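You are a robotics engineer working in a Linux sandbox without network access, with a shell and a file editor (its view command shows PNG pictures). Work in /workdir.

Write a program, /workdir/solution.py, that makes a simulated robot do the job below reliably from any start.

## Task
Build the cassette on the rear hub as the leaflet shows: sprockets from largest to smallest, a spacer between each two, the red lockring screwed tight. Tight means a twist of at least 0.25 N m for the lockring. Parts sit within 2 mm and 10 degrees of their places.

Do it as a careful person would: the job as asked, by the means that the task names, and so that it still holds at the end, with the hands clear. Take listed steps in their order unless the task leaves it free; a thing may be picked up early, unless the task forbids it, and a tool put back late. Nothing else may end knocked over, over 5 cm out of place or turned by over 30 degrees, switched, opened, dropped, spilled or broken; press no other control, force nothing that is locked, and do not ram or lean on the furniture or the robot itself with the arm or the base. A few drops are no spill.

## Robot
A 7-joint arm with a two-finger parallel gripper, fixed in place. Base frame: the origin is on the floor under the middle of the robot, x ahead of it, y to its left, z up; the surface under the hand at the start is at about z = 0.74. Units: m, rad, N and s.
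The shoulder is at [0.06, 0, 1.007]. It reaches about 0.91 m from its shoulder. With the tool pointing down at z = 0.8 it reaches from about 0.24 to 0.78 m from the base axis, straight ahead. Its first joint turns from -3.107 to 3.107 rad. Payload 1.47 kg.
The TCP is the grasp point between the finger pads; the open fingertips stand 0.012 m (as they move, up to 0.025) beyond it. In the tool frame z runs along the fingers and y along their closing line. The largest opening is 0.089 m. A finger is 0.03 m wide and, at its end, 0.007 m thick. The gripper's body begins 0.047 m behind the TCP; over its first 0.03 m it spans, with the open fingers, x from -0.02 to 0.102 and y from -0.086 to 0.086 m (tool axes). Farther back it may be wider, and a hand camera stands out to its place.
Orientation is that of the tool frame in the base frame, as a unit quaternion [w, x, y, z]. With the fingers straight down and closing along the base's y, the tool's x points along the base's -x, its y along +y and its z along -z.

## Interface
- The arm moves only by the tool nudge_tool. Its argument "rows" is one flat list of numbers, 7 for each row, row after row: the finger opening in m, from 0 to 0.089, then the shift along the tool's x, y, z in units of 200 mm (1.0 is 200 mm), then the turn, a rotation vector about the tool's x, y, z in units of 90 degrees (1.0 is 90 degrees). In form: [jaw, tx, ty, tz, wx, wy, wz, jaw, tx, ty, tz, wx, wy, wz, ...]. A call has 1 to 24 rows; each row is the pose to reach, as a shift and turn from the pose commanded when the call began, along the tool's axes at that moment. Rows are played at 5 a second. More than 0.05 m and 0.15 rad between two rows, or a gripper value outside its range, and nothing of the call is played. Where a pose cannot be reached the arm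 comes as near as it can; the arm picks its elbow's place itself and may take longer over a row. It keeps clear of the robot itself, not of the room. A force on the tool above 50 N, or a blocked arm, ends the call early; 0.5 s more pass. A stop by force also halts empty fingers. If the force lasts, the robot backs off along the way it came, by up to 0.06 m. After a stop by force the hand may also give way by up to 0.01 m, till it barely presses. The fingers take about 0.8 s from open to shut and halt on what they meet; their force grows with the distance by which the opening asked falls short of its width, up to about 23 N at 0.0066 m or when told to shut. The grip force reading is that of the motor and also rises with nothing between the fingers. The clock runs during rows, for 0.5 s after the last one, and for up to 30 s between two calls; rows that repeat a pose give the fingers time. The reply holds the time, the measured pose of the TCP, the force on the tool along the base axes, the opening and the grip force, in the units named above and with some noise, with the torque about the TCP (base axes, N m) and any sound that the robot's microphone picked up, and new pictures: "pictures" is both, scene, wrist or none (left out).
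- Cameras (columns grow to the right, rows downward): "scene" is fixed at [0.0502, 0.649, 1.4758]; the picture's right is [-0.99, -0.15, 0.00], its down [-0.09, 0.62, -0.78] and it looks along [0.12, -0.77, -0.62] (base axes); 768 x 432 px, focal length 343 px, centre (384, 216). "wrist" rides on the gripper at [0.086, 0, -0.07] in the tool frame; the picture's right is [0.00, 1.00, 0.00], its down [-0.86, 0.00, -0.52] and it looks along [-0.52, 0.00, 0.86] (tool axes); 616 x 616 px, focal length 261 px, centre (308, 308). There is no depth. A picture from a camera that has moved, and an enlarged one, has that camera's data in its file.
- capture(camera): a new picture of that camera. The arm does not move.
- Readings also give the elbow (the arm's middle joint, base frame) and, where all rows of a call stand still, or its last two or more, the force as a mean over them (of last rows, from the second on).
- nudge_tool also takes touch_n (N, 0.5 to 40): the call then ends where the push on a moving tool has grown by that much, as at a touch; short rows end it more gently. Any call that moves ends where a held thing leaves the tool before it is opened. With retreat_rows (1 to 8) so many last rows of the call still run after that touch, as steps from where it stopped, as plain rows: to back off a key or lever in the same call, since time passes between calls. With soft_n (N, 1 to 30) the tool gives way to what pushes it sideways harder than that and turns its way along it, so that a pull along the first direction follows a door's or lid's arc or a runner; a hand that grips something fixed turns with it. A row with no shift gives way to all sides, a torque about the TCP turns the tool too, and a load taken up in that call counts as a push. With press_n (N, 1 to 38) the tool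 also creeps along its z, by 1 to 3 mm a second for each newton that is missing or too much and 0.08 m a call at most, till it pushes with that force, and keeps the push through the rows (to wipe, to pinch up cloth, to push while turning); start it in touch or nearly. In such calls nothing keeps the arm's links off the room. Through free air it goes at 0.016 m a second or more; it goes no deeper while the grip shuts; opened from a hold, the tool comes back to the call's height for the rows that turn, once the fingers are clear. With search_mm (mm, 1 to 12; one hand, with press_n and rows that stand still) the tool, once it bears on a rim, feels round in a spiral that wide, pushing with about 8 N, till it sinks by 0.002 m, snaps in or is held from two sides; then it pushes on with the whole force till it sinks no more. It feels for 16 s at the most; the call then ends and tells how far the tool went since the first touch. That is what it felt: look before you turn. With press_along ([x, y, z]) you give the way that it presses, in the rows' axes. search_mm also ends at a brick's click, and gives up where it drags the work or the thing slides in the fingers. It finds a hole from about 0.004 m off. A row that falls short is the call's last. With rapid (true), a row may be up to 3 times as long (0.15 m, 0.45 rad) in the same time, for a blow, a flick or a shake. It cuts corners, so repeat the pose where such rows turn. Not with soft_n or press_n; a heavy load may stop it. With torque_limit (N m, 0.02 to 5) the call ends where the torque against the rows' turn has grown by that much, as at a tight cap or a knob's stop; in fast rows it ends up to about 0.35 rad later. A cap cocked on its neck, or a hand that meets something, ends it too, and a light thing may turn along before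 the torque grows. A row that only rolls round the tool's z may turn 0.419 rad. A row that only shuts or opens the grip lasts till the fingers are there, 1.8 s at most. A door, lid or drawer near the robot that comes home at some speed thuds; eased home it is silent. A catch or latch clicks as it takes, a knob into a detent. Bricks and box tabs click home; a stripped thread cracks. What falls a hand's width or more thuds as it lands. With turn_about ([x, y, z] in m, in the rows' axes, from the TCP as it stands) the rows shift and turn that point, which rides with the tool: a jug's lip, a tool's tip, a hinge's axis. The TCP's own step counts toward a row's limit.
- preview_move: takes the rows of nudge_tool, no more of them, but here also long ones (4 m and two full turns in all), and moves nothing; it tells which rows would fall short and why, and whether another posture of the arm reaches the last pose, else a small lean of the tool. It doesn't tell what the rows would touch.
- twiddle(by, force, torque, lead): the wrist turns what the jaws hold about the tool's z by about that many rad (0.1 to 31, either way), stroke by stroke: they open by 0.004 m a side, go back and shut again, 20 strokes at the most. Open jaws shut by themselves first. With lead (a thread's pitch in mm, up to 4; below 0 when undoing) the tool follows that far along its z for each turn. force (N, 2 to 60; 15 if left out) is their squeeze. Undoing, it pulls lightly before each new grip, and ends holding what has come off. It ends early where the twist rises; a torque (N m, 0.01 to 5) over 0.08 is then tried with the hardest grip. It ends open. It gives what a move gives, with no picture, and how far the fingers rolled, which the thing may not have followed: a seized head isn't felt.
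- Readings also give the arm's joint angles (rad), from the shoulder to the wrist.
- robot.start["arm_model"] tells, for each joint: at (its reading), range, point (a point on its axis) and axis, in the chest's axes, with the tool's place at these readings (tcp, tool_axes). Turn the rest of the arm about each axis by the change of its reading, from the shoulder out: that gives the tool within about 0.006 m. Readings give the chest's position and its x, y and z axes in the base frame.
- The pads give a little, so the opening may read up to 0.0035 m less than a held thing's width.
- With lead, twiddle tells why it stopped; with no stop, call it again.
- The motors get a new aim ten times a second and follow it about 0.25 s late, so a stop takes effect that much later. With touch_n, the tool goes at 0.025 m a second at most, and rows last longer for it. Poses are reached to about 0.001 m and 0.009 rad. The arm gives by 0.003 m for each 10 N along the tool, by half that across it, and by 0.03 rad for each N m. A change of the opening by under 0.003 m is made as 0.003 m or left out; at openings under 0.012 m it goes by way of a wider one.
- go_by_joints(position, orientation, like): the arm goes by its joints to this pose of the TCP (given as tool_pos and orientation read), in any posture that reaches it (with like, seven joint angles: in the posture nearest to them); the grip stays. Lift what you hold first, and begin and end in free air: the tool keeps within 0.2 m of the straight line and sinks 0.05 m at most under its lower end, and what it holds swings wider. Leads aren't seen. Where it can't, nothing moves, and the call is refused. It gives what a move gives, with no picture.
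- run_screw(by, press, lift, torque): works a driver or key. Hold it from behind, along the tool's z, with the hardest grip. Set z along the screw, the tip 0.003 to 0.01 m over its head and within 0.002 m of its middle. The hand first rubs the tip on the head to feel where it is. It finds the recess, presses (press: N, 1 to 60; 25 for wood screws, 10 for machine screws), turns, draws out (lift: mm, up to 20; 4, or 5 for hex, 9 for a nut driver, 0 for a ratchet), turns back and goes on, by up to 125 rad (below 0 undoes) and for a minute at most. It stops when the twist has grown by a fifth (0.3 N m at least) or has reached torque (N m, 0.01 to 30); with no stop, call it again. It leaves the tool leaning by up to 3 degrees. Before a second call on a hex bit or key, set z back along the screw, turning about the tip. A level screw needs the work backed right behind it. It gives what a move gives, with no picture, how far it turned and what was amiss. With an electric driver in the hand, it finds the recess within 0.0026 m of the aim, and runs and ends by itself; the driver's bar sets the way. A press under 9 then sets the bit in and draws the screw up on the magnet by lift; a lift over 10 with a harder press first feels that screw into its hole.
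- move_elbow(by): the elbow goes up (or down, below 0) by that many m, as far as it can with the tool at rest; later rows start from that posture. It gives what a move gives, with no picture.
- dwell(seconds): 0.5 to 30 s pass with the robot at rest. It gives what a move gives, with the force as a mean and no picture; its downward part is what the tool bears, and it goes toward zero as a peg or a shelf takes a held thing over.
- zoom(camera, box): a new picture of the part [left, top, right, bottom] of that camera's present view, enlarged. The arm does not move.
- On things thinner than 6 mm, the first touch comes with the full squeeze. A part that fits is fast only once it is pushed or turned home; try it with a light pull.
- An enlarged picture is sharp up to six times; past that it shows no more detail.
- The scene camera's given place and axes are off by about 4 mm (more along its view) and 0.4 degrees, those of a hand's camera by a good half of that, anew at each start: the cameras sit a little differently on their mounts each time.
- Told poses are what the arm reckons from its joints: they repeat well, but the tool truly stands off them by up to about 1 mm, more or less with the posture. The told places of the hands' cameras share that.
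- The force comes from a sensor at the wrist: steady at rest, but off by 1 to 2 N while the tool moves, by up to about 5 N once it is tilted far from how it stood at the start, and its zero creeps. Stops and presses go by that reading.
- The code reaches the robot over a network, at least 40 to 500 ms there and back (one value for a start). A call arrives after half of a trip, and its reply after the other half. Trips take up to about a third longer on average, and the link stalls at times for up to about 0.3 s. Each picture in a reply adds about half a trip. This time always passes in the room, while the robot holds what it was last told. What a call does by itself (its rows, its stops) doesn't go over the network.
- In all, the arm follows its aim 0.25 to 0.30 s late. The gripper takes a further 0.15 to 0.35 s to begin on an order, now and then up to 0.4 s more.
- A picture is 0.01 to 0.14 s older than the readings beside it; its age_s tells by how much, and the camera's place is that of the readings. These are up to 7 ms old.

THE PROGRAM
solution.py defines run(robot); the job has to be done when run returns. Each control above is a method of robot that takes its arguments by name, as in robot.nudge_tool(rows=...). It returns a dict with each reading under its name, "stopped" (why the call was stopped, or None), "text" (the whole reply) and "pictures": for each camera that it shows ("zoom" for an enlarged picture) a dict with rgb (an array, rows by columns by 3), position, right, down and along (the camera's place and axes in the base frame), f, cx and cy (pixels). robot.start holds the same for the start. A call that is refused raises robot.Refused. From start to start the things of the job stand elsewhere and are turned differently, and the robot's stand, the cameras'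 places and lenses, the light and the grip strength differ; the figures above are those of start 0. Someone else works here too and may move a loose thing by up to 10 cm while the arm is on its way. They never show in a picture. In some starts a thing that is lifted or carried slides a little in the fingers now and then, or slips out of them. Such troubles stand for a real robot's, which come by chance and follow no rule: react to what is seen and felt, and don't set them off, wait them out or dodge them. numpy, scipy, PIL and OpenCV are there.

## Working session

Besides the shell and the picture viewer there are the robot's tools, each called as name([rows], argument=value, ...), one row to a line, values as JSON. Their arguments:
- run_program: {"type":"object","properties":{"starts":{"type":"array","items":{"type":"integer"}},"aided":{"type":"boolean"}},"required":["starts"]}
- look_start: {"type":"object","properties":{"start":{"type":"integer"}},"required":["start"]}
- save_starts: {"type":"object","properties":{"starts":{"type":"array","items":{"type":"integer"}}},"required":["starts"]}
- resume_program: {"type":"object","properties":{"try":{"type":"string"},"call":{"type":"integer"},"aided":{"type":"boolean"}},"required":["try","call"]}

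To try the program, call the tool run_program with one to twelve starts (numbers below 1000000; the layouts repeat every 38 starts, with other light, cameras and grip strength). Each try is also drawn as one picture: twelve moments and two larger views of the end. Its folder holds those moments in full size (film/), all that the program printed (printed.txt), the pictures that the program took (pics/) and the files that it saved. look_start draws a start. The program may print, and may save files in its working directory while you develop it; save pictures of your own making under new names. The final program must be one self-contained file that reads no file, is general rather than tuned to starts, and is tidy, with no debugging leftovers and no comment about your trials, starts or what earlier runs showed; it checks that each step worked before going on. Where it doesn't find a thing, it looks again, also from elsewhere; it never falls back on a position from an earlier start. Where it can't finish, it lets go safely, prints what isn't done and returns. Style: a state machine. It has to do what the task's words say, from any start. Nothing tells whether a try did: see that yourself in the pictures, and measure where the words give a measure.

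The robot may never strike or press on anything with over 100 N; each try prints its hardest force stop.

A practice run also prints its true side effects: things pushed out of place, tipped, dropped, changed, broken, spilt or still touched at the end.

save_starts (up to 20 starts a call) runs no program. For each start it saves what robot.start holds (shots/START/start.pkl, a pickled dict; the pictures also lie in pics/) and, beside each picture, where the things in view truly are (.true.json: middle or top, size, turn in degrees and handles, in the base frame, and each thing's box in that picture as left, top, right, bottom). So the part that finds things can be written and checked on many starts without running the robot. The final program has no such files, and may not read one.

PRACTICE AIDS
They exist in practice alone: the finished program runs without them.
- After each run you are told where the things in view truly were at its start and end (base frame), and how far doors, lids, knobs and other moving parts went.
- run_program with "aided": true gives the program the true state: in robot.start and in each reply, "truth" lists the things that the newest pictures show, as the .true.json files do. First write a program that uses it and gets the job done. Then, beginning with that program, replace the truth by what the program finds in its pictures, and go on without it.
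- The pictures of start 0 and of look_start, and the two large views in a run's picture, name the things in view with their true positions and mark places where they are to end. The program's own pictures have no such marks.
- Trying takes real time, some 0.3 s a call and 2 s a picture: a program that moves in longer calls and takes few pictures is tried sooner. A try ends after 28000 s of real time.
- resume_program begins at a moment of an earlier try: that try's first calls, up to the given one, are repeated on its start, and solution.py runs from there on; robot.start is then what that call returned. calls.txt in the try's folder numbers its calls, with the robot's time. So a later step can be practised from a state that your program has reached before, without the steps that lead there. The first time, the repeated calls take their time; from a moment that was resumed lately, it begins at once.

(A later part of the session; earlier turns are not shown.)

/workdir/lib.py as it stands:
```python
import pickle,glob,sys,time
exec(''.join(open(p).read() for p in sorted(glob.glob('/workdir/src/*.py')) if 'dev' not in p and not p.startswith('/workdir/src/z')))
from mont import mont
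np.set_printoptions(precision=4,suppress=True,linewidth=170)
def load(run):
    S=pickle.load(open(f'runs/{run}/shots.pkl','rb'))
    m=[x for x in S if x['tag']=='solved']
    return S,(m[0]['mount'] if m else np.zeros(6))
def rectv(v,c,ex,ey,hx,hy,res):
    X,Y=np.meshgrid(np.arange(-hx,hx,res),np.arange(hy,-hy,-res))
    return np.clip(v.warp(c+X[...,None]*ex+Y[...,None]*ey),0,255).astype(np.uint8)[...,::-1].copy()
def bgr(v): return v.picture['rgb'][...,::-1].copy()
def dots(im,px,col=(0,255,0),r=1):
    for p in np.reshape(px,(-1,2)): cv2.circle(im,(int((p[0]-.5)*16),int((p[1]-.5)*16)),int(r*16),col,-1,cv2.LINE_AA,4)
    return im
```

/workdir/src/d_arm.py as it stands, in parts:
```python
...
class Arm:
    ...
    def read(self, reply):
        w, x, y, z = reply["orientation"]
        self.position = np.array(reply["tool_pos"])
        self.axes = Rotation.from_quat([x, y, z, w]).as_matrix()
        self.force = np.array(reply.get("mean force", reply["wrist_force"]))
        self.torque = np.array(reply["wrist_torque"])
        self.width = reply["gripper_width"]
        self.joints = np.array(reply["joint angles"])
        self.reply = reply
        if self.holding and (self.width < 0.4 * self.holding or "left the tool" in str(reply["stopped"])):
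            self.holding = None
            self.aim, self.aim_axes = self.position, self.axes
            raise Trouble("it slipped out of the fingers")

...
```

View /workdir/runs/050_start126/film.png

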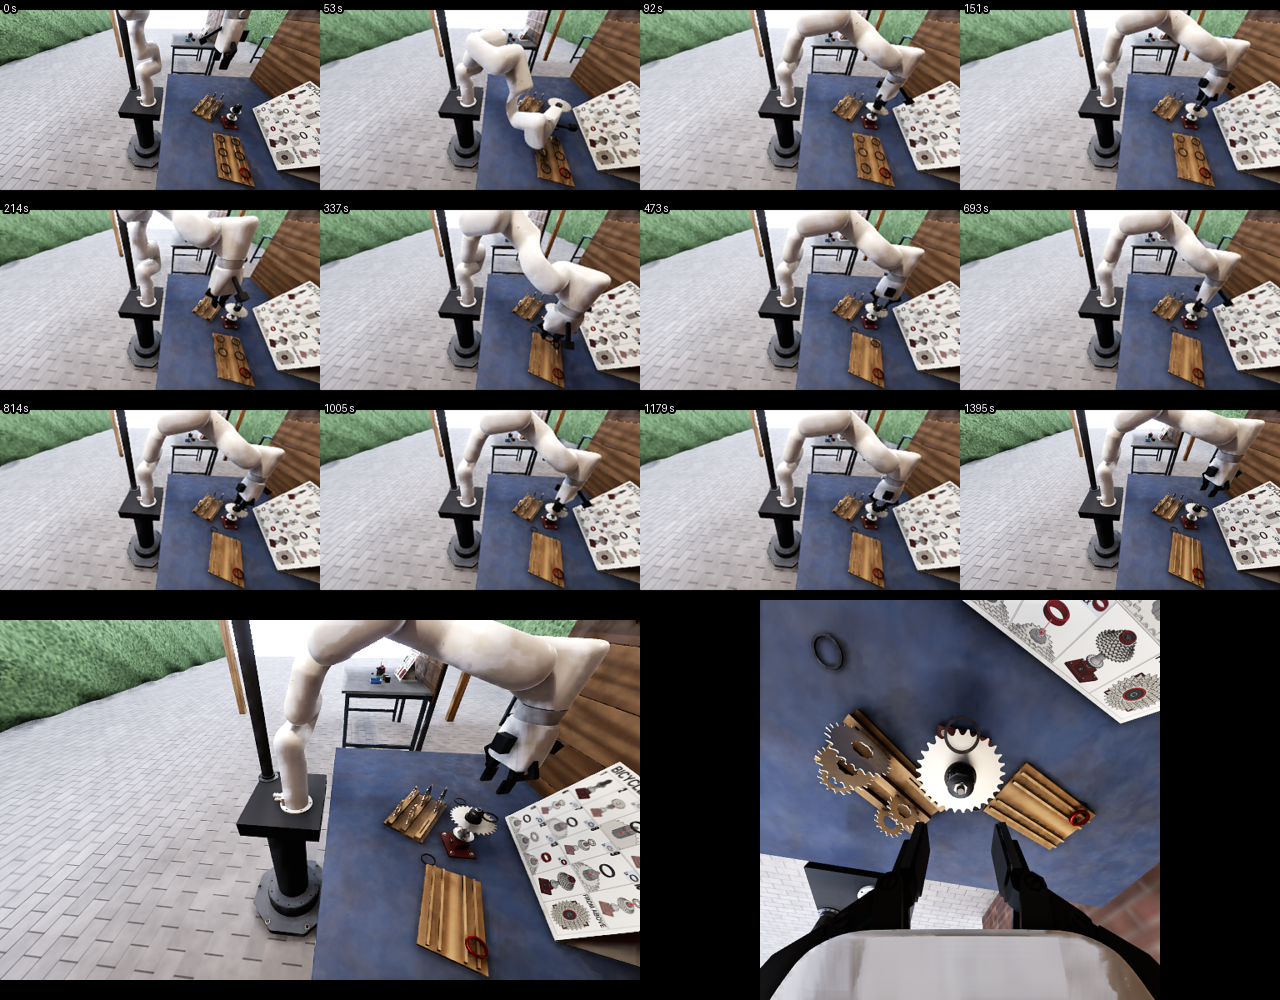

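```bash
cd /workdir && diff src_v3/e_job.py src/e_job.py; sed -n 52,92p runs/050_start126/trace.txt | cut -c1-230
```

```text
5a6,7
> OVERREACH = 0.002           # the fingertips reach this far under a part that is held by its edges
> DOME_TOP = 0.0438           # over the flange: fingertips at this height clear the hub beside its axle
26a29
>         self.seat = None        # a free place on the rails, and the pose that took a ring from it
41c44
<         log("== part", self.part)  #dev
---
>         log("== part", self.part); checkpoint(self)  #dev
147c150
<         guess = rings.pop(int(np.argmin(np.linalg.norm(rings - self.hub, axis=1))))
---
>         guess = rings.pop(int(np.argmax(np.linalg.norm(rings - self.hub, axis=1))))
219,220c222,226
<         if middle[2] < TABLE_Z + thickness(self.part) / 2 + 0.0017:
<             middle, frame = at_height(middle, TABLE_Z + thickness(self.part) / 2), axes(UP, frame[:, 0])
---
>         underside = middle[2] - thickness(self.part) / 2
>         on_rails = self.part not in TEETH and frame[2, 2] > np.cos(7 * DEG) and abs(underside - RAIL_Z) < 0.0045
>         if on_rails or underside < TABLE_Z + 0.0017:
>             middle = at_height(middle, (RAIL_Z if on_rails else TABLE_Z) + thickness(self.part) / 2)
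>             frame = axes(UP, frame[:, 0])
277c283
<         self.taken = arm.aim, arm.aim_axes
---
>         self.taken = point, arm.aim, arm.aim_axes
336c342
<             leans, sides, depth, outward = (-45, -35, -25, 25, 35, 45), (1, -1), 0.002, rim_radius(part) - width / 2
---
>             leans, sides, outward = (-45, -35, -25, 25, 35, 45), (1, -1), rim_radius(part) - width / 2
341c347
<             leans, sides, depth, outward = range(-36, 37, 6), (1,), 0.0016 if part == LOCKRING else 0.004, 0.0
---
>             leans, sides, outward = range(-36, 37, 6), (1,), 0.0
349c355
<             tips = underside + way * outward + down * (depth - (PAD_HALF - abs(shift)) * abs(np.sin(lean)))
---
>             tips = underside + way * outward + down * (OVERREACH - (PAD_HALF - abs(shift)) * abs(np.sin(lean)))
356c362
<                          (pinch, tool)], depth
---
>                          (pinch, tool)], None
362c368
<         (away, ready, (pinch, tool)), depth = self.choose_grip(self.rim_grips(width), opening)
---
>         (away, ready, (pinch, tool)), _ = self.choose_grip(self.rim_grips(width), opening)
365c371,372
<         if arm.feel(pinch, 2.5, 0.001):
---
>         shallow = arm.feel(pinch, 2.5, 0.001)
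>         if shallow:
367,368c374,375
<             log("!floor", np.linalg.norm(pinch - arm.aim) + swing - depth)  #dev
<             if np.linalg.norm(pinch - arm.aim) + swing - depth > max(0.0028, thickness(part) - 0.0015):
---
>             log("!floor", np.linalg.norm(pinch - arm.aim) + swing - OVERREACH)  #dev
>             if np.linalg.norm(pinch - arm.aim) + swing - OVERREACH > thickness(part) + 0.0012:
376a384,389
>         middle = self.found[0]
>         if part == SPACER and not shallow and abs(middle[2] - SPACER_THICK / 2 - RAIL_Z) < 0.001:
>             self.seat = self.taken
>         elif part == SPACER and self.seat and np.linalg.norm(self.seat[0] - middle) > 0.02:
>             self.taken = self.seat
>             return self.put_back
468c481,482
<         if self.lower_to(AXLE_LEVEL - 0.0015, 2.0) > AXLE_TOP - 0.001 and self.part not in TEETH:
---
>         level = DOME_TOP + OVERREACH + thickness(self.part) / 2
>         if self.lower_to(level, 2.0) > level + 0.003 and self.part not in TEETH:
473c487
<         arm, level = self.arm, max(AXLE_LEVEL - 0.0015, self.held_point()[2] - 0.0005)
---
>         arm, level = self.arm, (self.arm.aim + self.arm.aim_axes @ self.grip[0] - self.hub)[2]
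476a491,492
>             if ring and not centred and self.setbacks < 3:
>                 raise Trouble("it has shifted in the fingers")
487c503
<         A firm touch also twists a sprocket, so that it drops into the splines."""
---
>         A firm touch also twists the part: a sprocket drops into the splines, a cocked spacer comes free."""
498a515,516
>         elif firm and self.part == SPACER:
>             arm.press(3.0, 1.25 * SPLINE_PITCH)
533c551,552
<         """Presses the part down, and works it in until the stack has the height that it should."""
---
>         """Presses the part down, and works it in until the stack has the height that it should.
>         After any mishap a spacer has to be felt all round, since it might lie beside the splines."""
535c554
<         low, high = home - 0.002, home + (0.001 if self.done else 0.0016)
---
>         low, high = home - 0.0018, home + (0.001 if self.done else 0.0016)
538,543c557,563
<         top = home
<         for count, swing in enumerate(np.array([0, 90, 45, 0, 70, 20, 90]) * DEG):
<             earlier, top = top, self.feel_top(swing, firm=top > high)
<             log("pressed", top - home, top)  #dev
<             if low < top < high and (self.setbacks == 0 or count and low < earlier < high):
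<                 self.bias += 0.0 if self.done else top - home
---
>         tops = [home]
>         for count in range(9):
>             tops.append(self.feel_top(count % 3 * 60 * DEG, firm=tops[-1] > high))
>             log("pressed", tops[-1] - home, tops[-1])  #dev
>             needed = 3 if self.part == SPACER and (self.setbacks or min(tops) < low) else 1
>             if count + 1 >= needed and all(low < top < high for top in tops[-needed:]):
>                 self.bias += 0.0 if self.done else tops[-1] - home
546c566
<             if top < low and count:
---
>             if sum(top < low for top in tops) > 1:
550c570
<             if top > THREAD_TOP + thickness(self.part) - 0.001 and (count % 2 or self.part not in TEETH):
---
>             if tops[-1] > THREAD_TOP + thickness(self.part) - 0.001 and (count % 2 or self.part not in TEETH):
552c572
<         self.setbacks += 3
---
>         self.setbacks += 2
623,626c643,646
<         """Sets the held part down where it was taken."""
<         arm, (pinch, tool) = self.arm, self.taken
<         arm.rise(CARRY_Z)
<         above = at_height(pinch, CARRY_Z)
---
>         """Sets the held part down where it was taken, or a spacer on a free place, to take it anew."""
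>         arm, (place, pinch, tool) = self.arm, self.taken
>         arm.rise(CARRY_Z if self.part in TEETH else TRAVEL_Z)
>         above = at_height(pinch, arm.aim[2])
630c650,651
<             arm.feel(pinch, 3.0, 0.003)
---
>             arm.feel(pinch, 3.0 if self.part in TEETH else 6.0, 0.002)
>         self.rings.get(self.part, []).append(place)
52 go_by_joints {}  -> 102.8 [0.5044, -0.3429, 0.9798] F [-0.2, 0.5, 0.1] T [-0.06, -0.03, -0.01] w 0.0461 J [-0.632, 0.297, -0.031, 1.627, 0.014, 1.215, 1.059]  
53 zoom {'camera': 'wrist'}  -> None None F None T None w None J   
54 go_by_joints {}  -> 104.6 [0.4944, -0.432, 0.9744] F [0.1, -0.1, 0.2] T [0.02, 0.01, 0.0] w 0.0461 J [-0.763, 0.503, -0.028, 1.34, 0.016, 1.304, 0.937]  
55 nudge_tool {} (4, [52.0, 0.0, 0.0, 74.3, 0.0, 0.0, 0.0]) -> 106.1 [0.4948, -0.4319, 0.9006] F [-0.04, -0.13, -0.17] T [-0.03, -0.05, 0.0] w 0.0521 J   
56 nudge_tool {'touch_n': 3.0} (1, [52.0, 0.0, 0.0, 0.0, 0.0, 0.0, 0.0]) -> 107.0 [0.4949, -0.4319, 0.9009] F [-0.21, 0.16, 0.14] T [-0.01, -0.03, -0.01] w 0.0521 J   
57 nudge_tool {'touch_n': 3.0} (22, [52.0, 0.0, 0.0, 110.0, 0.0, 0.0, 0.0]) -> 112.3 [0.4947, -0.4319, 0.7907] F [-0.3, 0.0, 0.1] T [0.0, -0.04, 0.0] w 0.0521 J   
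58 nudge_tool {'touch_n': 2.5} (13, [52.0, 0.0, 0.0, 12.0, 0.0, 0.0, 0.0]) -> 115.7 [0.4947, -0.4319, 0.7788] F [-0.5, 0.0, 0.4] T [0.0, -0.09, 0.0] w 0.0521 J   
59 nudge_tool {} (3, [0.0, 0.0, 0.0, 0.0, 0.0, 0.0, 0.0]) -> 117.9 [0.4947, -0.4319, 0.779] F [-0.36, -0.04, 0.37] T [0.01, -0.07, 0.0] w 0.0413 J   
60 nudge_tool {} (6, [0.0, 0.0, 0.0, -12.0, 0.0, 0.0, 0.0]) -> 119.8 [0.4948, -0.432, 0.7909] F [-0.02, 0.12, -0.04] T [-0.02, 0.0, -0.01] w 0.0413 J   
61 nudge_tool {} (8, [0.0, 0.0, 0.0, -110.0, 0.0, 0.0, 0.0]) -> 122.2 [0.4946, -0.432, 0.9011] F [-0.21, 0.11, 0.26] T [0.01, -0.09, -0.01] w 0.0413 J   
62 nudge_tool {} (5, [0.0, 0.0, 0.0, -74.3, 0.0, 0.0, 0.0]) -> 123.9 [0.4945, -0.4319, 0.9749] F [-0.29, -0.08, 0.41] T [0.04, -0.03, -0.02] w 0.0413 J   
63 go_by_joints {}  -> 127.2 [0.6108, -0.1496, 0.9757] F [-0.3, -0.9, 0.3] T [0.15, -0.06, -0.01] w 0.0413 J [-0.297, 0.337, 0.038, 1.581, -0.01, 1.223, -1.15]  
64 nudge_tool {} (3, [0.0, 0.0, 0.0, 38.6, 0.0, 0.0, 0.0]) -> 128.5 [0.6102, -0.1499, 0.9366] F [0.2, -0.31, -0.51] T [0.0, 0.04, 0.0] w 0.0271 J  stopped in row 3: the held thing left the tool; the commanded pose is now the measu
65 nudge_tool {} (3, [37.1, 0.0, 0.0, 0.0, 0.0, 0.0, 0.0]) -> 130.6 [0.6101, -0.1497, 0.9363] F [-0.1, -0.29, 0.19] T [0.05, 0.0, 0.0] w 0.0367 J   
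66 nudge_tool {} (8, [37.1, 0.0, 0.0, -50.0, 0.0, 0.0, 0.0]) -> 132.9 [0.6101, -0.1497, 0.9872] F [-0.09, -0.17, 0.15] T [0.0, 0.01, -0.01] w 0.0367 J   
67 nudge_tool {} (3, [37.1, 0.0, 0.0, -13.4, 0.0, 0.0, 0.0]) -> 134.2 [0.6102, -0.1499, 1.0002] F [0.0, -0.25, 0.22] T [0.0, 0.01, -0.01] w 0.0367 J   
68 nudge_tool {} (18, [38.0, 0.2, -0.1, 63.8, -0.1, -0.1, 106.6]) -> 138.6 [0.6098, -0.1498, 0.9358] F [-0.21, -0.2, 0.37] T [0.01, -0.03, 0.0] w 0.0367 J   
69 nudge_tool {'touch_n': 3.0} (22, [38.0, -0.0, -0.0, 26.2, 0.0, 0.0, 0.0]) -> 143.7 [0.6103, -0.1501, 0.9104] F [-0.4, 0.2, 1.0] T [-0.03, -0.08, -0.01] w 0.0367 J   
70 nudge_tool {'touch_n': 3.0} (22, [38.0, -0.0, -0.0, 26.2, 0.0, 0.0, 0.0]) -> 146.5 [0.6105, -0.1496, 0.9009] F [0.0, -0.4, 0.2] T [0.06, -0.01, 0.0] w 0.0367 J  stopped in row 10: the force on the tool changed by as much as was
71 nudge_tool {} (4, [38.0, 0.0, 0.0, -35.3, 0.0, 0.0, 0.0]) -> 148.0 [0.6102, -0.1499, 0.9369] F [-0.29, -0.07, 0.16] T [0.04, -0.03, -0.01] w 0.0367 J   
72 zoom {'camera': 'wrist'}  -> None None F None T None w None J   
73 nudge_tool {} (11, [38.0, -0.0, -0.0, 0.0, 0.0, -0.0, -60.0]) -> 151.3 [0.61, -0.1502, 0.937] F [-0.34, -0.06, 0.11] T [0.08, -0.04, -0.01] w 0.0367 J   
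74 nudge_tool {'touch_n': 4.5} (22, [38.0, 0.1, -0.2, 26.0, 0.0, 0.0, 0.0]) -> 156.4 [0.6108, -0.1488, 0.9127] F [-1.0, 1.1, 2.3] T [0.09, 0.03, 0.0] w 0.0372 J   
75 nudge_tool {'touch_n': 4.5} (22, [38.0, 0.1, -0.2, 26.0, 0.0, 0.0, 0.0]) -> 161.6 [0.6106, -0.1478, 0.8868] F [0.3, 2.8, -0.7] T [0.04, -0.03, -0.01] w 0.0379 J  stopped in row 22: the force on the tool changed by as much as wa
76 nudge_tool {'press_n': 3.0} (22, [38.0, 0.0, 0.0, 0.0, 0.0, 0.0, 50.0]) -> 166.7 [0.6118, -0.149, 0.8843] F [2.3, 2.1, 3.3] T [0.1, -0.14, 0.04] w 0.0384 J   
77 nudge_tool {'press_n': 3.0} (6, [38.0, 0.0, 0.0, 0.0, 0.0, 0.0, 0.0]) -> 168.6 [0.6118, -0.149, 0.8843] F [3.2, 2.04, 2.94] T [0.05, -0.06, 0.02] w 0.0384 J   
78 nudge_tool {} (5, [38.0, 0.0, 0.0, -51.9, 0.0, 0.0, 0.0]) -> 170.4 [0.6099, -0.1494, 0.9332] F [0.11, 0.17, 0.31] T [-0.04, 0.05, -0.01] w 0.0367 J   
79 zoom {'camera': 'wrist'}  -> None None F None T None w None J   
80 nudge_tool {} (19, [38.0, 0.4, -0.1, -3.0, -0.0, 0.3, -110.1]) -> 175.2 [0.6107, -0.1492, 0.9363] F [-0.25, 0.21, 0.29] T [-0.01, -0.05, -0.01] w 0.0367 J   
81 nudge_tool {'touch_n': 3.0} (22, [38.0, 0.0, -0.0, 26.2, 0.0, 0.0, 0.0]) -> 180.3 [0.6109, -0.1494, 0.9096] F [0.3, 0.0, 0.9] T [-0.01, 0.02, 0.0] w 0.0367 J   
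82 nudge_tool {'touch_n': 3.0} (22, [38.0, 0.0, -0.0, 26.2, 0.0, 0.0, 0.0]) -> 185.4 [0.611, -0.1492, 0.8842] F [0.0, 0.4, 2.0] T [-0.03, 0.06, -0.01] w 0.0372 J   
83 nudge_tool {'touch_n': 3.0} (4, [38.0, 0.0, -0.0, 4.8, 0.0, 0.0, 0.0]) -> 186.9 [0.6111, -0.1492, 0.8842] F [-0.4, 0.5, 1.1] T [-0.05, 0.01, 0.0] w 0.0367 J  stopped in row 4: the force on the tool changed by as much as was ask
84 nudge_tool {} (5, [38.0, -0.0, 0.0, -52.4, 0.0, 0.0, 0.0]) -> 188.6 [0.6109, -0.1493, 0.9367] F [-0.17, -0.03, 0.41] T [0.0, -0.07, 0.0] w 0.0367 J   
85 zoom {'camera': 'wrist'}  -> None None F None T None w None J   
86 nudge_tool {} (4, [38.0, -0.1, 0.2, -38.3, 0.0, 0.0, 0.0]) -> 190.5 [0.6108, -0.1492, 0.9752] F [-0.12, 0.06, 0.29] T [0.03, -0.01, 0.0] w 0.0367 J   
87 nudge_tool {} (3, [24.0, 0.0, 0.0, 0.0, 0.0, 0.0, 0.0]) -> 192.2 [0.6108, -0.1493, 0.9751] F [-0.03, -0.02, 0.1] T [0.02, 0.01, 0.0] w 0.024 J   
88 go_by_joints {}  -> 193.9 [0.5405, -0.0879, 1.0134] F [-0.4, 0.3, -0.2] T [-0.04, -0.03, -0.02] w 0.024 J [-0.243, -0.044, 0.056, 1.984, 0.019, 1.096, -0.714]  
89 zoom {'camera': 'wrist'}  -> None None F None T None w None J   
90 go_by_joints {}  -> 196.7 [0.5195, -0.167, 1.013] F [0.0, 0.0, 0.1] T [0.0, 0.0, -0.01] w 0.024 J [-0.335, -0.04, -0.007, 1.979, -0.016, 1.101, 0.719]  
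91 zoom {'camera': 'wrist'}  -> None None F None T None w None J   
92 go_by_joints {}  -> 201.5 [0.5361, -0.1268, 1.0125] F [-0.4, 0.0, 0.3] T [-0.01, -0.05, -0.02] w 0.024 J [-0.264, -0.03, -0.002, 1.969, 0.017, 1.096, -0.717]  
```

```bash
cd /workdir && sed -n 60,80p runs/050_start125/trace.txt | cut -c1-250;  echo; sed -n 124,152p runs/050_start125/trace.txt | cut -c1-250; echo; sed -n 360,368p runs/050_start147/trace.txt | cut -c1-250
```

```text
60 zoom {'camera': 'wrist'}  -> None None F None T None w None J   
61 go_by_joints {}  -> 120.5 [0.5457, -0.0577, 0.9747] F [0.0, 0.1, -0.2] T [-0.01, -0.01, 0.0] w 0.0459 J [-0.021, 0.059, -0.099, 1.95, 0.005, 1.131, 1.817]  
62 nudge_tool {} (4, [52.0, 0.0, 0.0, 74.3, 0.0, 0.0, 0.0]) -> 122.1 [0.5462, -0.0577, 0.9005] F [-0.02, 0.33, -0.44] T [-0.08, -0.08, 0.0] w 0.0521 J   
63 nudge_tool {'touch_n': 3.0} (1, [52.0, 0.0, 0.0, 0.0, 0.0, 0.0, 0.0]) -> 123.0 [0.5463, -0.0577, 0.9008] F [-0.48, 0.53, -0.05] T [-0.08, -0.07, 0.0] w 0.0521 J   
64 nudge_tool {'touch_n': 3.0} (22, [52.0, 0.0, 0.0, 110.0, 0.0, 0.0, 0.0]) -> 128.2 [0.5462, -0.0575, 0.7907] F [-0.1, 0.1, -0.2] T [-0.01, -0.02, 0.0] w 0.0521 J   
65 nudge_tool {'touch_n': 2.5} (13, [52.0, 0.0, 0.0, 12.0, 0.0, 0.0, 0.0]) -> 131.5 [0.5464, -0.0574, 0.7784] F [0.1, -0.1, 0.1] T [0.02, 0.01, 0.0] w 0.0521 J   
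66 nudge_tool {} (3, [0.0, 0.0, 0.0, 0.0, 0.0, 0.0, 0.0]) -> 133.8 [0.5465, -0.0574, 0.7787] F [0.14, -0.07, 0.15] T [0.02, 0.02, 0.0] w 0.0412 J   
67 nudge_tool {} (6, [0.0, 0.0, 0.0, -12.0, 0.0, 0.0, 0.0]) -> 135.8 [0.5463, -0.0575, 0.7908] F [-0.04, 0.26, 0.01] T [-0.04, 0.0, -0.01] w 0.0412 J   
68 nudge_tool {} (8, [0.0, 0.0, 0.0, -110.0, 0.0, 0.0, 0.0]) -> 138.1 [0.5457, -0.0577, 0.9008] F [-0.22, 0.08, 0.22] T [-0.01, -0.02, -0.01] w 0.0412 J   
69 nudge_tool {} (5, [0.0, 0.0, 0.0, -74.3, 0.0, 0.0, 0.0]) -> 139.8 [0.546, -0.0578, 0.9752] F [-0.16, 0.1, -0.05] T [0.0, 0.01, -0.01] w 0.0412 J   
70 go_by_joints {}  -> 144.0 [0.6097, 0.2006, 0.9752] F [-0.2, 0.3, -0.4] T [-0.05, -0.04, 0.0] w 0.0412 J [0.325, 0.389, 0.033, 1.508, -0.016, 1.244, -1.016]  
71 nudge_tool {} (3, [0.0, 0.0, 0.0, 38.3, 0.0, 0.0, 0.0]) -> 145.3 [0.6104, 0.2008, 0.9372] F [0.25, 0.29, -0.48] T [-0.05, -0.02, -0.01] w 0.0115 J  stopped in row 3: the held thing left the tool; the commanded pose is now the measured one 
72 nudge_tool {} (3, [21.5, 0.0, 0.0, 0.0, 0.0, 0.0, 0.0]) -> 147.3 [0.6105, 0.201, 0.9373] F [-0.19, 0.16, -0.02] T [-0.01, -0.02, 0.0] w 0.0221 J   
73 nudge_tool {} (8, [21.5, 0.0, 0.0, -50.0, 0.0, 0.0, 0.0]) -> 149.6 [0.6101, 0.2009, 0.9872] F [-0.31, 0.18, -0.02] T [-0.02, -0.05, -0.01] w 0.0221 J   
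74 nudge_tool {} (3, [21.5, -0.0, 0.0, -12.8, 0.0, 0.0, 0.0]) -> 150.9 [0.61, 0.2006, 0.9999] F [-0.36, 0.37, -0.17] T [-0.05, -0.04, 0.0] w 0.0221 J   
75 nudge_tool {} (17, [38.0, 0.0, -0.6, 63.9, 0.1, -0.0, 98.6]) -> 155.1 [0.6096, 0.2004, 0.9361] F [-0.21, 0.23, -0.15] T [-0.04, -0.04, 0.0] w 0.0381 J   
76 nudge_tool {'touch_n': 3.0} (22, [38.0, 0.0, 0.0, 26.2, 0.0, 0.0, 0.0]) -> 160.2 [0.6098, 0.2006, 0.9096] F [-0.2, 0.5, 0.2] T [-0.08, -0.03, 0.0] w 0.0381 J   
77 nudge_tool {'touch_n': 3.0} (22, [38.0, 0.0, 0.0, 26.2, 0.0, 0.0, 0.0]) -> 165.4 [0.6099, 0.2013, 0.8871] F [-0.2, 0.2, 0.7] T [-0.06, -0.03, 0.0] w 0.0381 J  stopped in row 22: the force on the tool changed by as much as was asked; the commanded 
78 nudge_tool {} (4, [38.0, -0.0, -0.0, -49.0, 0.0, 0.0, 0.0]) -> 166.9 [0.6093, 0.2008, 0.9363] F [-0.22, 0.38, 0.4] T [-0.08, 0.01, 0.0] w 0.0381 J   
79 zoom {'camera': 'wrist'}  -> None None F None T None w None J   
80 nudge_tool {} (11, [38.0, 0.0, 0.0, 0.0, -0.0, 0.0, -60.0]) -> 170.2 [0.6096, 0.2016, 0.9361] F [-0.09, 0.38, -0.03] T [-0.05, -0.02, 0.0] w 0.0381 J   

124 zoom {'camera': 'wrist'}  -> None None F None T None w None J   
125 go_by_joints {}  -> 277.7 [0.6437, -0.014, 0.9748] F [0.1, -0.3, 0.0] T [0.02, 0.01, -0.02] w 0.0459 J [0.028, 0.382, -0.065, 1.52, 0.026, 1.237, 1.895]  
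126 nudge_tool {} (4, [52.0, 0.0, 0.0, 74.3, 0.0, 0.0, 0.0]) -> 279.3 [0.6433, -0.014, 0.9005] F [0.05, 0.38, -0.18] T [-0.06, -0.04, -0.01] w 0.0521 J   
127 nudge_tool {'touch_n': 3.0} (1, [52.0, 0.0, 0.0, 0.0, 0.0, 0.0, 0.0]) -> 280.2 [0.6434, -0.0139, 0.9007] F [-0.22, 0.39, -0.11] T [-0.04, -0.04, -0.01] w 0.0521 J   
128 nudge_tool {'touch_n': 3.0} (22, [52.0, 0.0, 0.0, 110.0, 0.0, 0.0, 0.0]) -> 285.3 [0.6432, -0.0132, 0.7906] F [-0.4, 0.1, 0.2] T [-0.01, -0.07, -0.01] w 0.0521 J   
129 nudge_tool {'touch_n': 2.5} (13, [52.0, 0.0, 0.0, 12.0, 0.0, 0.0, 0.0]) -> 288.7 [0.6438, -0.0136, 0.7787] F [-0.2, 0.2, 0.2] T [-0.03, -0.04, -0.01] w 0.0521 J   
130 nudge_tool {} (3, [0.0, 0.0, 0.0, 0.0, 0.0, 0.0, 0.0]) -> 290.6 [0.6436, -0.0137, 0.7787] F [-0.25, 0.24, 0.29] T [-0.02, -0.04, 0.0] w 0.0412 J   
131 nudge_tool {} (6, [0.0, 0.0, 0.0, -12.0, 0.0, 0.0, 0.0]) -> 292.6 [0.6434, -0.0136, 0.7909] F [-0.35, 0.31, 0.0] T [-0.04, -0.06, -0.01] w 0.0412 J   
132 nudge_tool {} (8, [0.0, 0.0, 0.0, -110.0, 0.0, 0.0, 0.0]) -> 294.9 [0.6437, -0.0132, 0.9006] F [-0.52, 0.45, 0.06] T [-0.05, -0.07, -0.01] w 0.0412 J   
133 nudge_tool {} (5, [0.0, 0.0, 0.0, -74.3, 0.0, 0.0, 0.0]) -> 296.6 [0.6429, -0.0135, 0.975] F [-0.54, 0.27, 0.29] T [-0.03, -0.06, -0.01] w 0.0412 J   
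134 go_by_joints {}  -> 299.3 [0.638, 0.0895, 0.9752] F [-0.1, 1.0, -0.3] T [-0.11, -0.04, -0.01] w 0.0308 J [0.147, 0.389, 0.003, 1.508, 0.007, 1.246, 0.529] the held thing left the tool; the commanded pose is now the measured one thud
135 nudge_tool {} (3, [40.8, 0.0, 0.0, 0.0, 0.0, 0.0, 0.0]) -> 301.2 [0.6381, 0.0881, 0.975] F [-0.4, 0.41, -0.01] T [-0.07, -0.06, -0.01] w 0.0403 J   
136 nudge_tool {} (3, [40.8, -0.1, -0.2, -24.8, 0.0, 0.0, 0.0]) -> 302.5 [0.6379, 0.0877, 0.9999] F [-0.63, 0.59, 0.5] T [-0.1, -0.08, -0.01] w 0.0403 J   
137 go_by_joints {}  -> 304.5 [0.61, 0.1999, 0.9749] F [-0.2, 0.2, 0.2] T [-0.04, -0.04, -0.01] w 0.0403 J [0.34, 0.391, 0.009, 1.506, -0.002, 1.246, 0.693]  
138 nudge_tool {} (3, [38.0, 0.0, 0.0, 38.9, 0.0, 0.0, 0.0]) -> 306.7 [0.6093, 0.2006, 0.9356] F [-0.2, 0.46, -0.03] T [-0.06, -0.07, -0.01] w 0.0375 J   
139 nudge_tool {'touch_n': 3.0} (22, [38.0, 0.0, 0.0, 25.9, 0.0, 0.0, 0.0]) -> 311.8 [0.6099, 0.2005, 0.9101] F [-0.3, 0.1, 0.5] T [-0.01, -0.06, -0.01] w 0.0375 J   
140 nudge_tool {'touch_n': 3.0} (22, [38.0, 0.0, 0.0, 25.9, 0.0, 0.0, 0.0]) -> 316.5 [0.6101, 0.2011, 0.8892] F [-0.2, 0.7, 0.9] T [-0.11, -0.05, -0.01] w 0.0375 J  stopped in row 20: the force on the tool changed by as much as was asked; the command
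141 nudge_tool {} (4, [38.0, 0.0, 0.0, -46.9, 0.0, 0.0, 0.0]) -> 318.0 [0.6101, 0.2009, 0.9363] F [-0.74, 0.4, 0.41] T [-0.07, -0.1, -0.01] w 0.0375 J   
142 zoom {'camera': 'wrist'}  -> None None F None T None w None J   
143 nudge_tool {} (11, [38.0, 0.0, 0.0, 0.0, 0.0, 0.0, -60.0]) -> 321.3 [0.61, 0.201, 0.9358] F [-0.33, 0.4, 0.3] T [-0.06, -0.04, -0.01] w 0.0375 J   
144 nudge_tool {'touch_n': 3.0} (22, [38.0, 0.0, 0.0, 25.9, 0.0, 0.0, 0.0]) -> 326.4 [0.6095, 0.2008, 0.9101] F [-0.7, 0.5, 0.2] T [-0.07, -0.11, -0.01] w 0.0375 J   
145 nudge_tool {'touch_n': 3.0} (22, [38.0, 0.0, 0.0, 25.9, 0.0, 0.0, 0.0]) -> 331.4 [0.61, 0.2011, 0.8893] F [-0.6, 0.5, 0.9] T [-0.09, -0.05, -0.01] w 0.0375 J  stopped in row 21: the force on the tool changed by as much as was asked; the commanded
146 nudge_tool {} (4, [38.0, 0.0, 0.0, -46.8, 0.0, 0.0, 0.0]) -> 332.9 [0.6099, 0.2011, 0.9363] F [-0.41, 0.52, 0.11] T [-0.11, -0.07, -0.01] w 0.0375 J   
147 zoom {'camera': 'wrist'}  -> None None F None T None w None J   
148 nudge_tool {} (4, [38.0, 0.0, 0.0, -38.9, 0.0, 0.0, 0.0]) -> 334.7 [0.6099, 0.201, 0.9744] F [-0.45, 0.35, 0.35] T [-0.06, -0.06, -0.01] w 0.0375 J   
149 nudge_tool {} (3, [24.0, 0.0, 0.0, 0.0, 0.0, 0.0, 0.0]) -> 336.4 [0.6099, 0.2009, 0.9743] F [-0.36, 0.36, 0.12] T [-0.06, -0.06, -0.01] w 0.0244 J   
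150 go_by_joints {}  -> 338.8 [0.5224, 0.0414, 1.0125] F [-0.1, 0.8, 0.0] T [-0.11, -0.02, -0.01] w 0.0244 J [0.019, -0.124, 0.061, 2.07, 0.023, 1.089, -0.716]  
151 zoom {'camera': 'wrist'}  -> None None F None T None w None J   
152 go_by_joints {}  -> 341.7 [0.5225, -0.0403, 1.0133] F [-0.2, 0.6, 0.5] T [-0.08, -0.03, -0.02] w 0.0244 J [-0.136, -0.124, 0.052, 2.07, -0.007, 1.091, 0.705]  

360 zoom {'camera': 'wrist'}  -> None None F None T None w None J   
361 go_by_joints {}  -> 875.7 [0.5936, -0.4578, 0.9753] F [-0.4, 0.2, 0.0] T [-0.03, -0.06, 0.01] w 0.046 J [-0.642, 0.86, -0.08, 0.778, -0.035, 1.405, 1.15]  
362 nudge_tool {} (4, [52.0, -9.3, 3.5, 72.8, -2.7, -1.3, -0.3]) -> 878.0 [0.5927, -0.4587, 0.9022] F [-0.39, 0.07, 0.18] T [-0.01, -0.04, 0.0] w 0.0521 J   
363 nudge_tool {'touch_n': 3.0} (1, [52.0, 0.0, 0.0, 0.0, -0.0, -0.0, -0.0]) -> 879.1 [0.5928, -0.4585, 0.9021] F [-0.43, 0.21, 0.23] T [-0.02, -0.04, 0.01] w 0.0521 J   
364 nudge_tool {'touch_n': 3.0} (22, [52.0, -0.0, 0.0, 110.0, -0.0, -0.0, -0.0]) -> 884.2 [0.59, -0.4699, 0.7926] F [-0.4, 0.3, 0.3] T [-0.04, -0.06, 0.01] w 0.0521 J   
365 nudge_tool {'touch_n': 2.5} (13, [52.0, -1.3, 0.0, 11.9, 0.0, 0.0, 0.0]) -> 887.6 [0.5898, -0.4701, 0.7802] F [-0.6, 0.3, 0.1] T [-0.06, -0.1, 0.02] w 0.0521 J   
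366 nudge_tool {} (3, [0.0, 0.0, 0.0, 0.0, 0.0, 0.0, 0.0]) -> 889.6 [0.5899, -0.4702, 0.7805] F [-0.56, 0.31, 0.07] T [-0.03, -0.1, 0.02] w 0.0407 J   
367 nudge_tool {} (6, [0.0, 1.3, -0.0, -11.9, 0.0, 0.0, 0.0]) -> 891.3 [0.5897, -0.4704, 0.7929] F [-0.5, 0.29, 0.86] T [-0.03, -0.09, 0.01] w 0.0304 J  stopped in row 6: the held thing left the tool; the commanded pose is now the measured one 
368 nudge_tool {} (3, [40.4, 0.0, 0.0, 0.0, 0.0, 0.0, 0.0]) -> 893.3 [0.5896, -0.4704, 0.7931] F [-0.43, 0.16, 0.1] T [-0.04, -0.06, -0.01] w 0.0403 J   
```

```bash
cd /workdir; for d in runs/0{2,3,4}*_start*; do [ -f $d/log.txt ] || continue; grep -q DROP $d/log.txt && continue; ns=$(grep -c '== part spacer' $d/log.txt); [ $ns -ge 3 ] || continue; echo "$d spacers=$ns $(grep -B50 'slipped' $d/log.txt | grep -E '== part|slipped' | grep -B1 slipped | sed 's/it slipped out of the fingers//' | tr '\n' ' ' | cut -c1-300)"; done
```

```text
runs/022_start0 spacers=5 
runs/023_start2 spacers=5 
runs/024_start0 spacers=5 
runs/024_start2 spacers=5 
runs/030_start22 spacers=4 
runs/030_start24 spacers=5 
runs/030_start3 spacers=5 
runs/030_start30 spacers=5 
runs/030_start4 spacers=5 
runs/030_start8 spacers=4 
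runs/034_start13 spacers=5 
runs/034_start24 spacers=5 
runs/034_start8 spacers=5 
runs/035_start39 spacers=5 
runs/035_start44 spacers=5 
runs/035_start45 spacers=5 
runs/035_start49 spacers=5 
runs/035_start53 spacers=5 
runs/035_start55 spacers=5 
runs/035_start56 spacers=5 
runs/035_start57 spacers=5 
runs/037_start52 spacers=5 
runs/047_start101 spacers=5 
runs/047_start102 spacers=5 
runs/047_start105 spacers=5 [264] == part 16 [273] TROUBLE pick_standing  [0.4872 0.0029 1.0083] 647.0 
runs/047_start106 spacers=5 
runs/047_start109 spacers=5 
runs/047_start80 spacers=5 
runs/047_start84 spacers=5 
runs/047_start88 spacers=5 
runs/047_start90 spacers=11 [445] == part 14 [456] TROUBLE pick_standing  [0.4642 0.5731 0.9406] 987.4 
runs/047_start92 spacers=5 
runs/047_start97 spacers=5 
runs/047_start98 spacers=5 
```

```bash
cd /workdir && cat snaps.py; grep -n 'snap\|pressed\|pushed\|felt\|lowered\|grip\|held' runs/050_start126/log.txt | cut -d: -f2- | head -60 | cut -c1-150
```

```text
from lib import *
# snaps.py run:call,call ... -> v/snaps.png
ims=[]
for a in sys.argv[1:]:
    run,calls=a.split(':'); S,_=load(run)
    Z=[x for x in S if x['tag']=='zoom']
    for c in calls.split(','):
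        x=min(Z,key=lambda x:abs(x['call']-int(c))); im=x['pic']['rgb'][...,::-1]; h=im.shape[0]
        im=cv2.resize(im[h//8:-h//8,h//8:-h//8],(400,400),interpolation=cv2.INTER_AREA); cv2.putText(im,f"{run[4:]} {x['call']}",(4,16),0,.55,(0,255,0),2); ims.append(im)
mont(ims,3 if len(ims)<10 else 4,'v/snaps.png')
[21] grip [ 0.0348 -0.0248 -0.9991] 54.5202 0.0305
[31] lowered 0.0485 0.049
[38] felt [-0.3 -0.  -0.2] 0.0126 0.0004
[41] lowered 0.0259 0.026
[50] pressed 0.0005 0.0083
[53] grip [ 0.  0. -1.] -99.0 0.0347
[59] held 0.0413 0.042
[71] pressed 0.0133 0.0247
[72] snap not home
[78] pressed -0.0033 0.0081
[79] snap not home
[84] pressed -0.0034 0.008
[85] snap not home
[99] grip [-0.0596  0.0015 -0.9982] 170.9734 0.0318
[105] held 0.0425 0.042
[123] grip [ 0.1362  0.0229 -0.9904] -128.4522 0.0282
[129] held 0.0415 0.042
[141] grip [ 0.  0. -1.] -99.0 0.0347
[146] held 0.042 0.042
[152] lowered 0.0474 0.0476
[159] felt [0.5 1.4 0. ] 0.0119 0.0004
[161] lowered 0.0361 0.0078
[167] pressed 0.0208 0.0322
[168] snap not home
[174] pressed 0.0172 0.0286
[175] snap not home
[181] pressed 0.0149 0.0263
[182] snap not home
[188] pressed -0.0003 0.0111
[189] snap not home
[194] pressed -0.0036 0.0078
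[195] snap not home
[199] pressed -0.0003 0.0111
[200] snap not home
[204] pressed 0.0204 0.0318
[205] snap not home
[212] pressed -0.0039 0.0075
[213] snap not home
[223] grip [ 0.  0. -1.] -99.0 0.0347
[228] held 0.0425 0.042
[234] lowered 0.0474 0.0476
[241] felt [-0.   0.2  0. ] 0.0129 0.0001
[243] lowered 0.0347 0.0078
[249] pressed 0.0037 0.0151
[250] snap not home
[256] pressed 0.0036 0.015
[257] snap not home
[263] pressed 0.0037 0.0151
[264] snap not home
[270] pressed 0.0036 0.015
[271] snap not home
[277] pressed 0.0036 0.015
[278] snap not home
[284] pressed 0.0036 0.015
[285] snap not home
[291] pressed 0.0037 0.0151
[292] snap not home
[298] pressed 0.0036 0.015
[299] snap not home
[305] pressed 0.0036 0.015
```

```bash
cd /workdir && python3 snaps.py 050_start126:72,79,85,89,91,93,168,175,182,189,195,205
```

```text
(no output)
```

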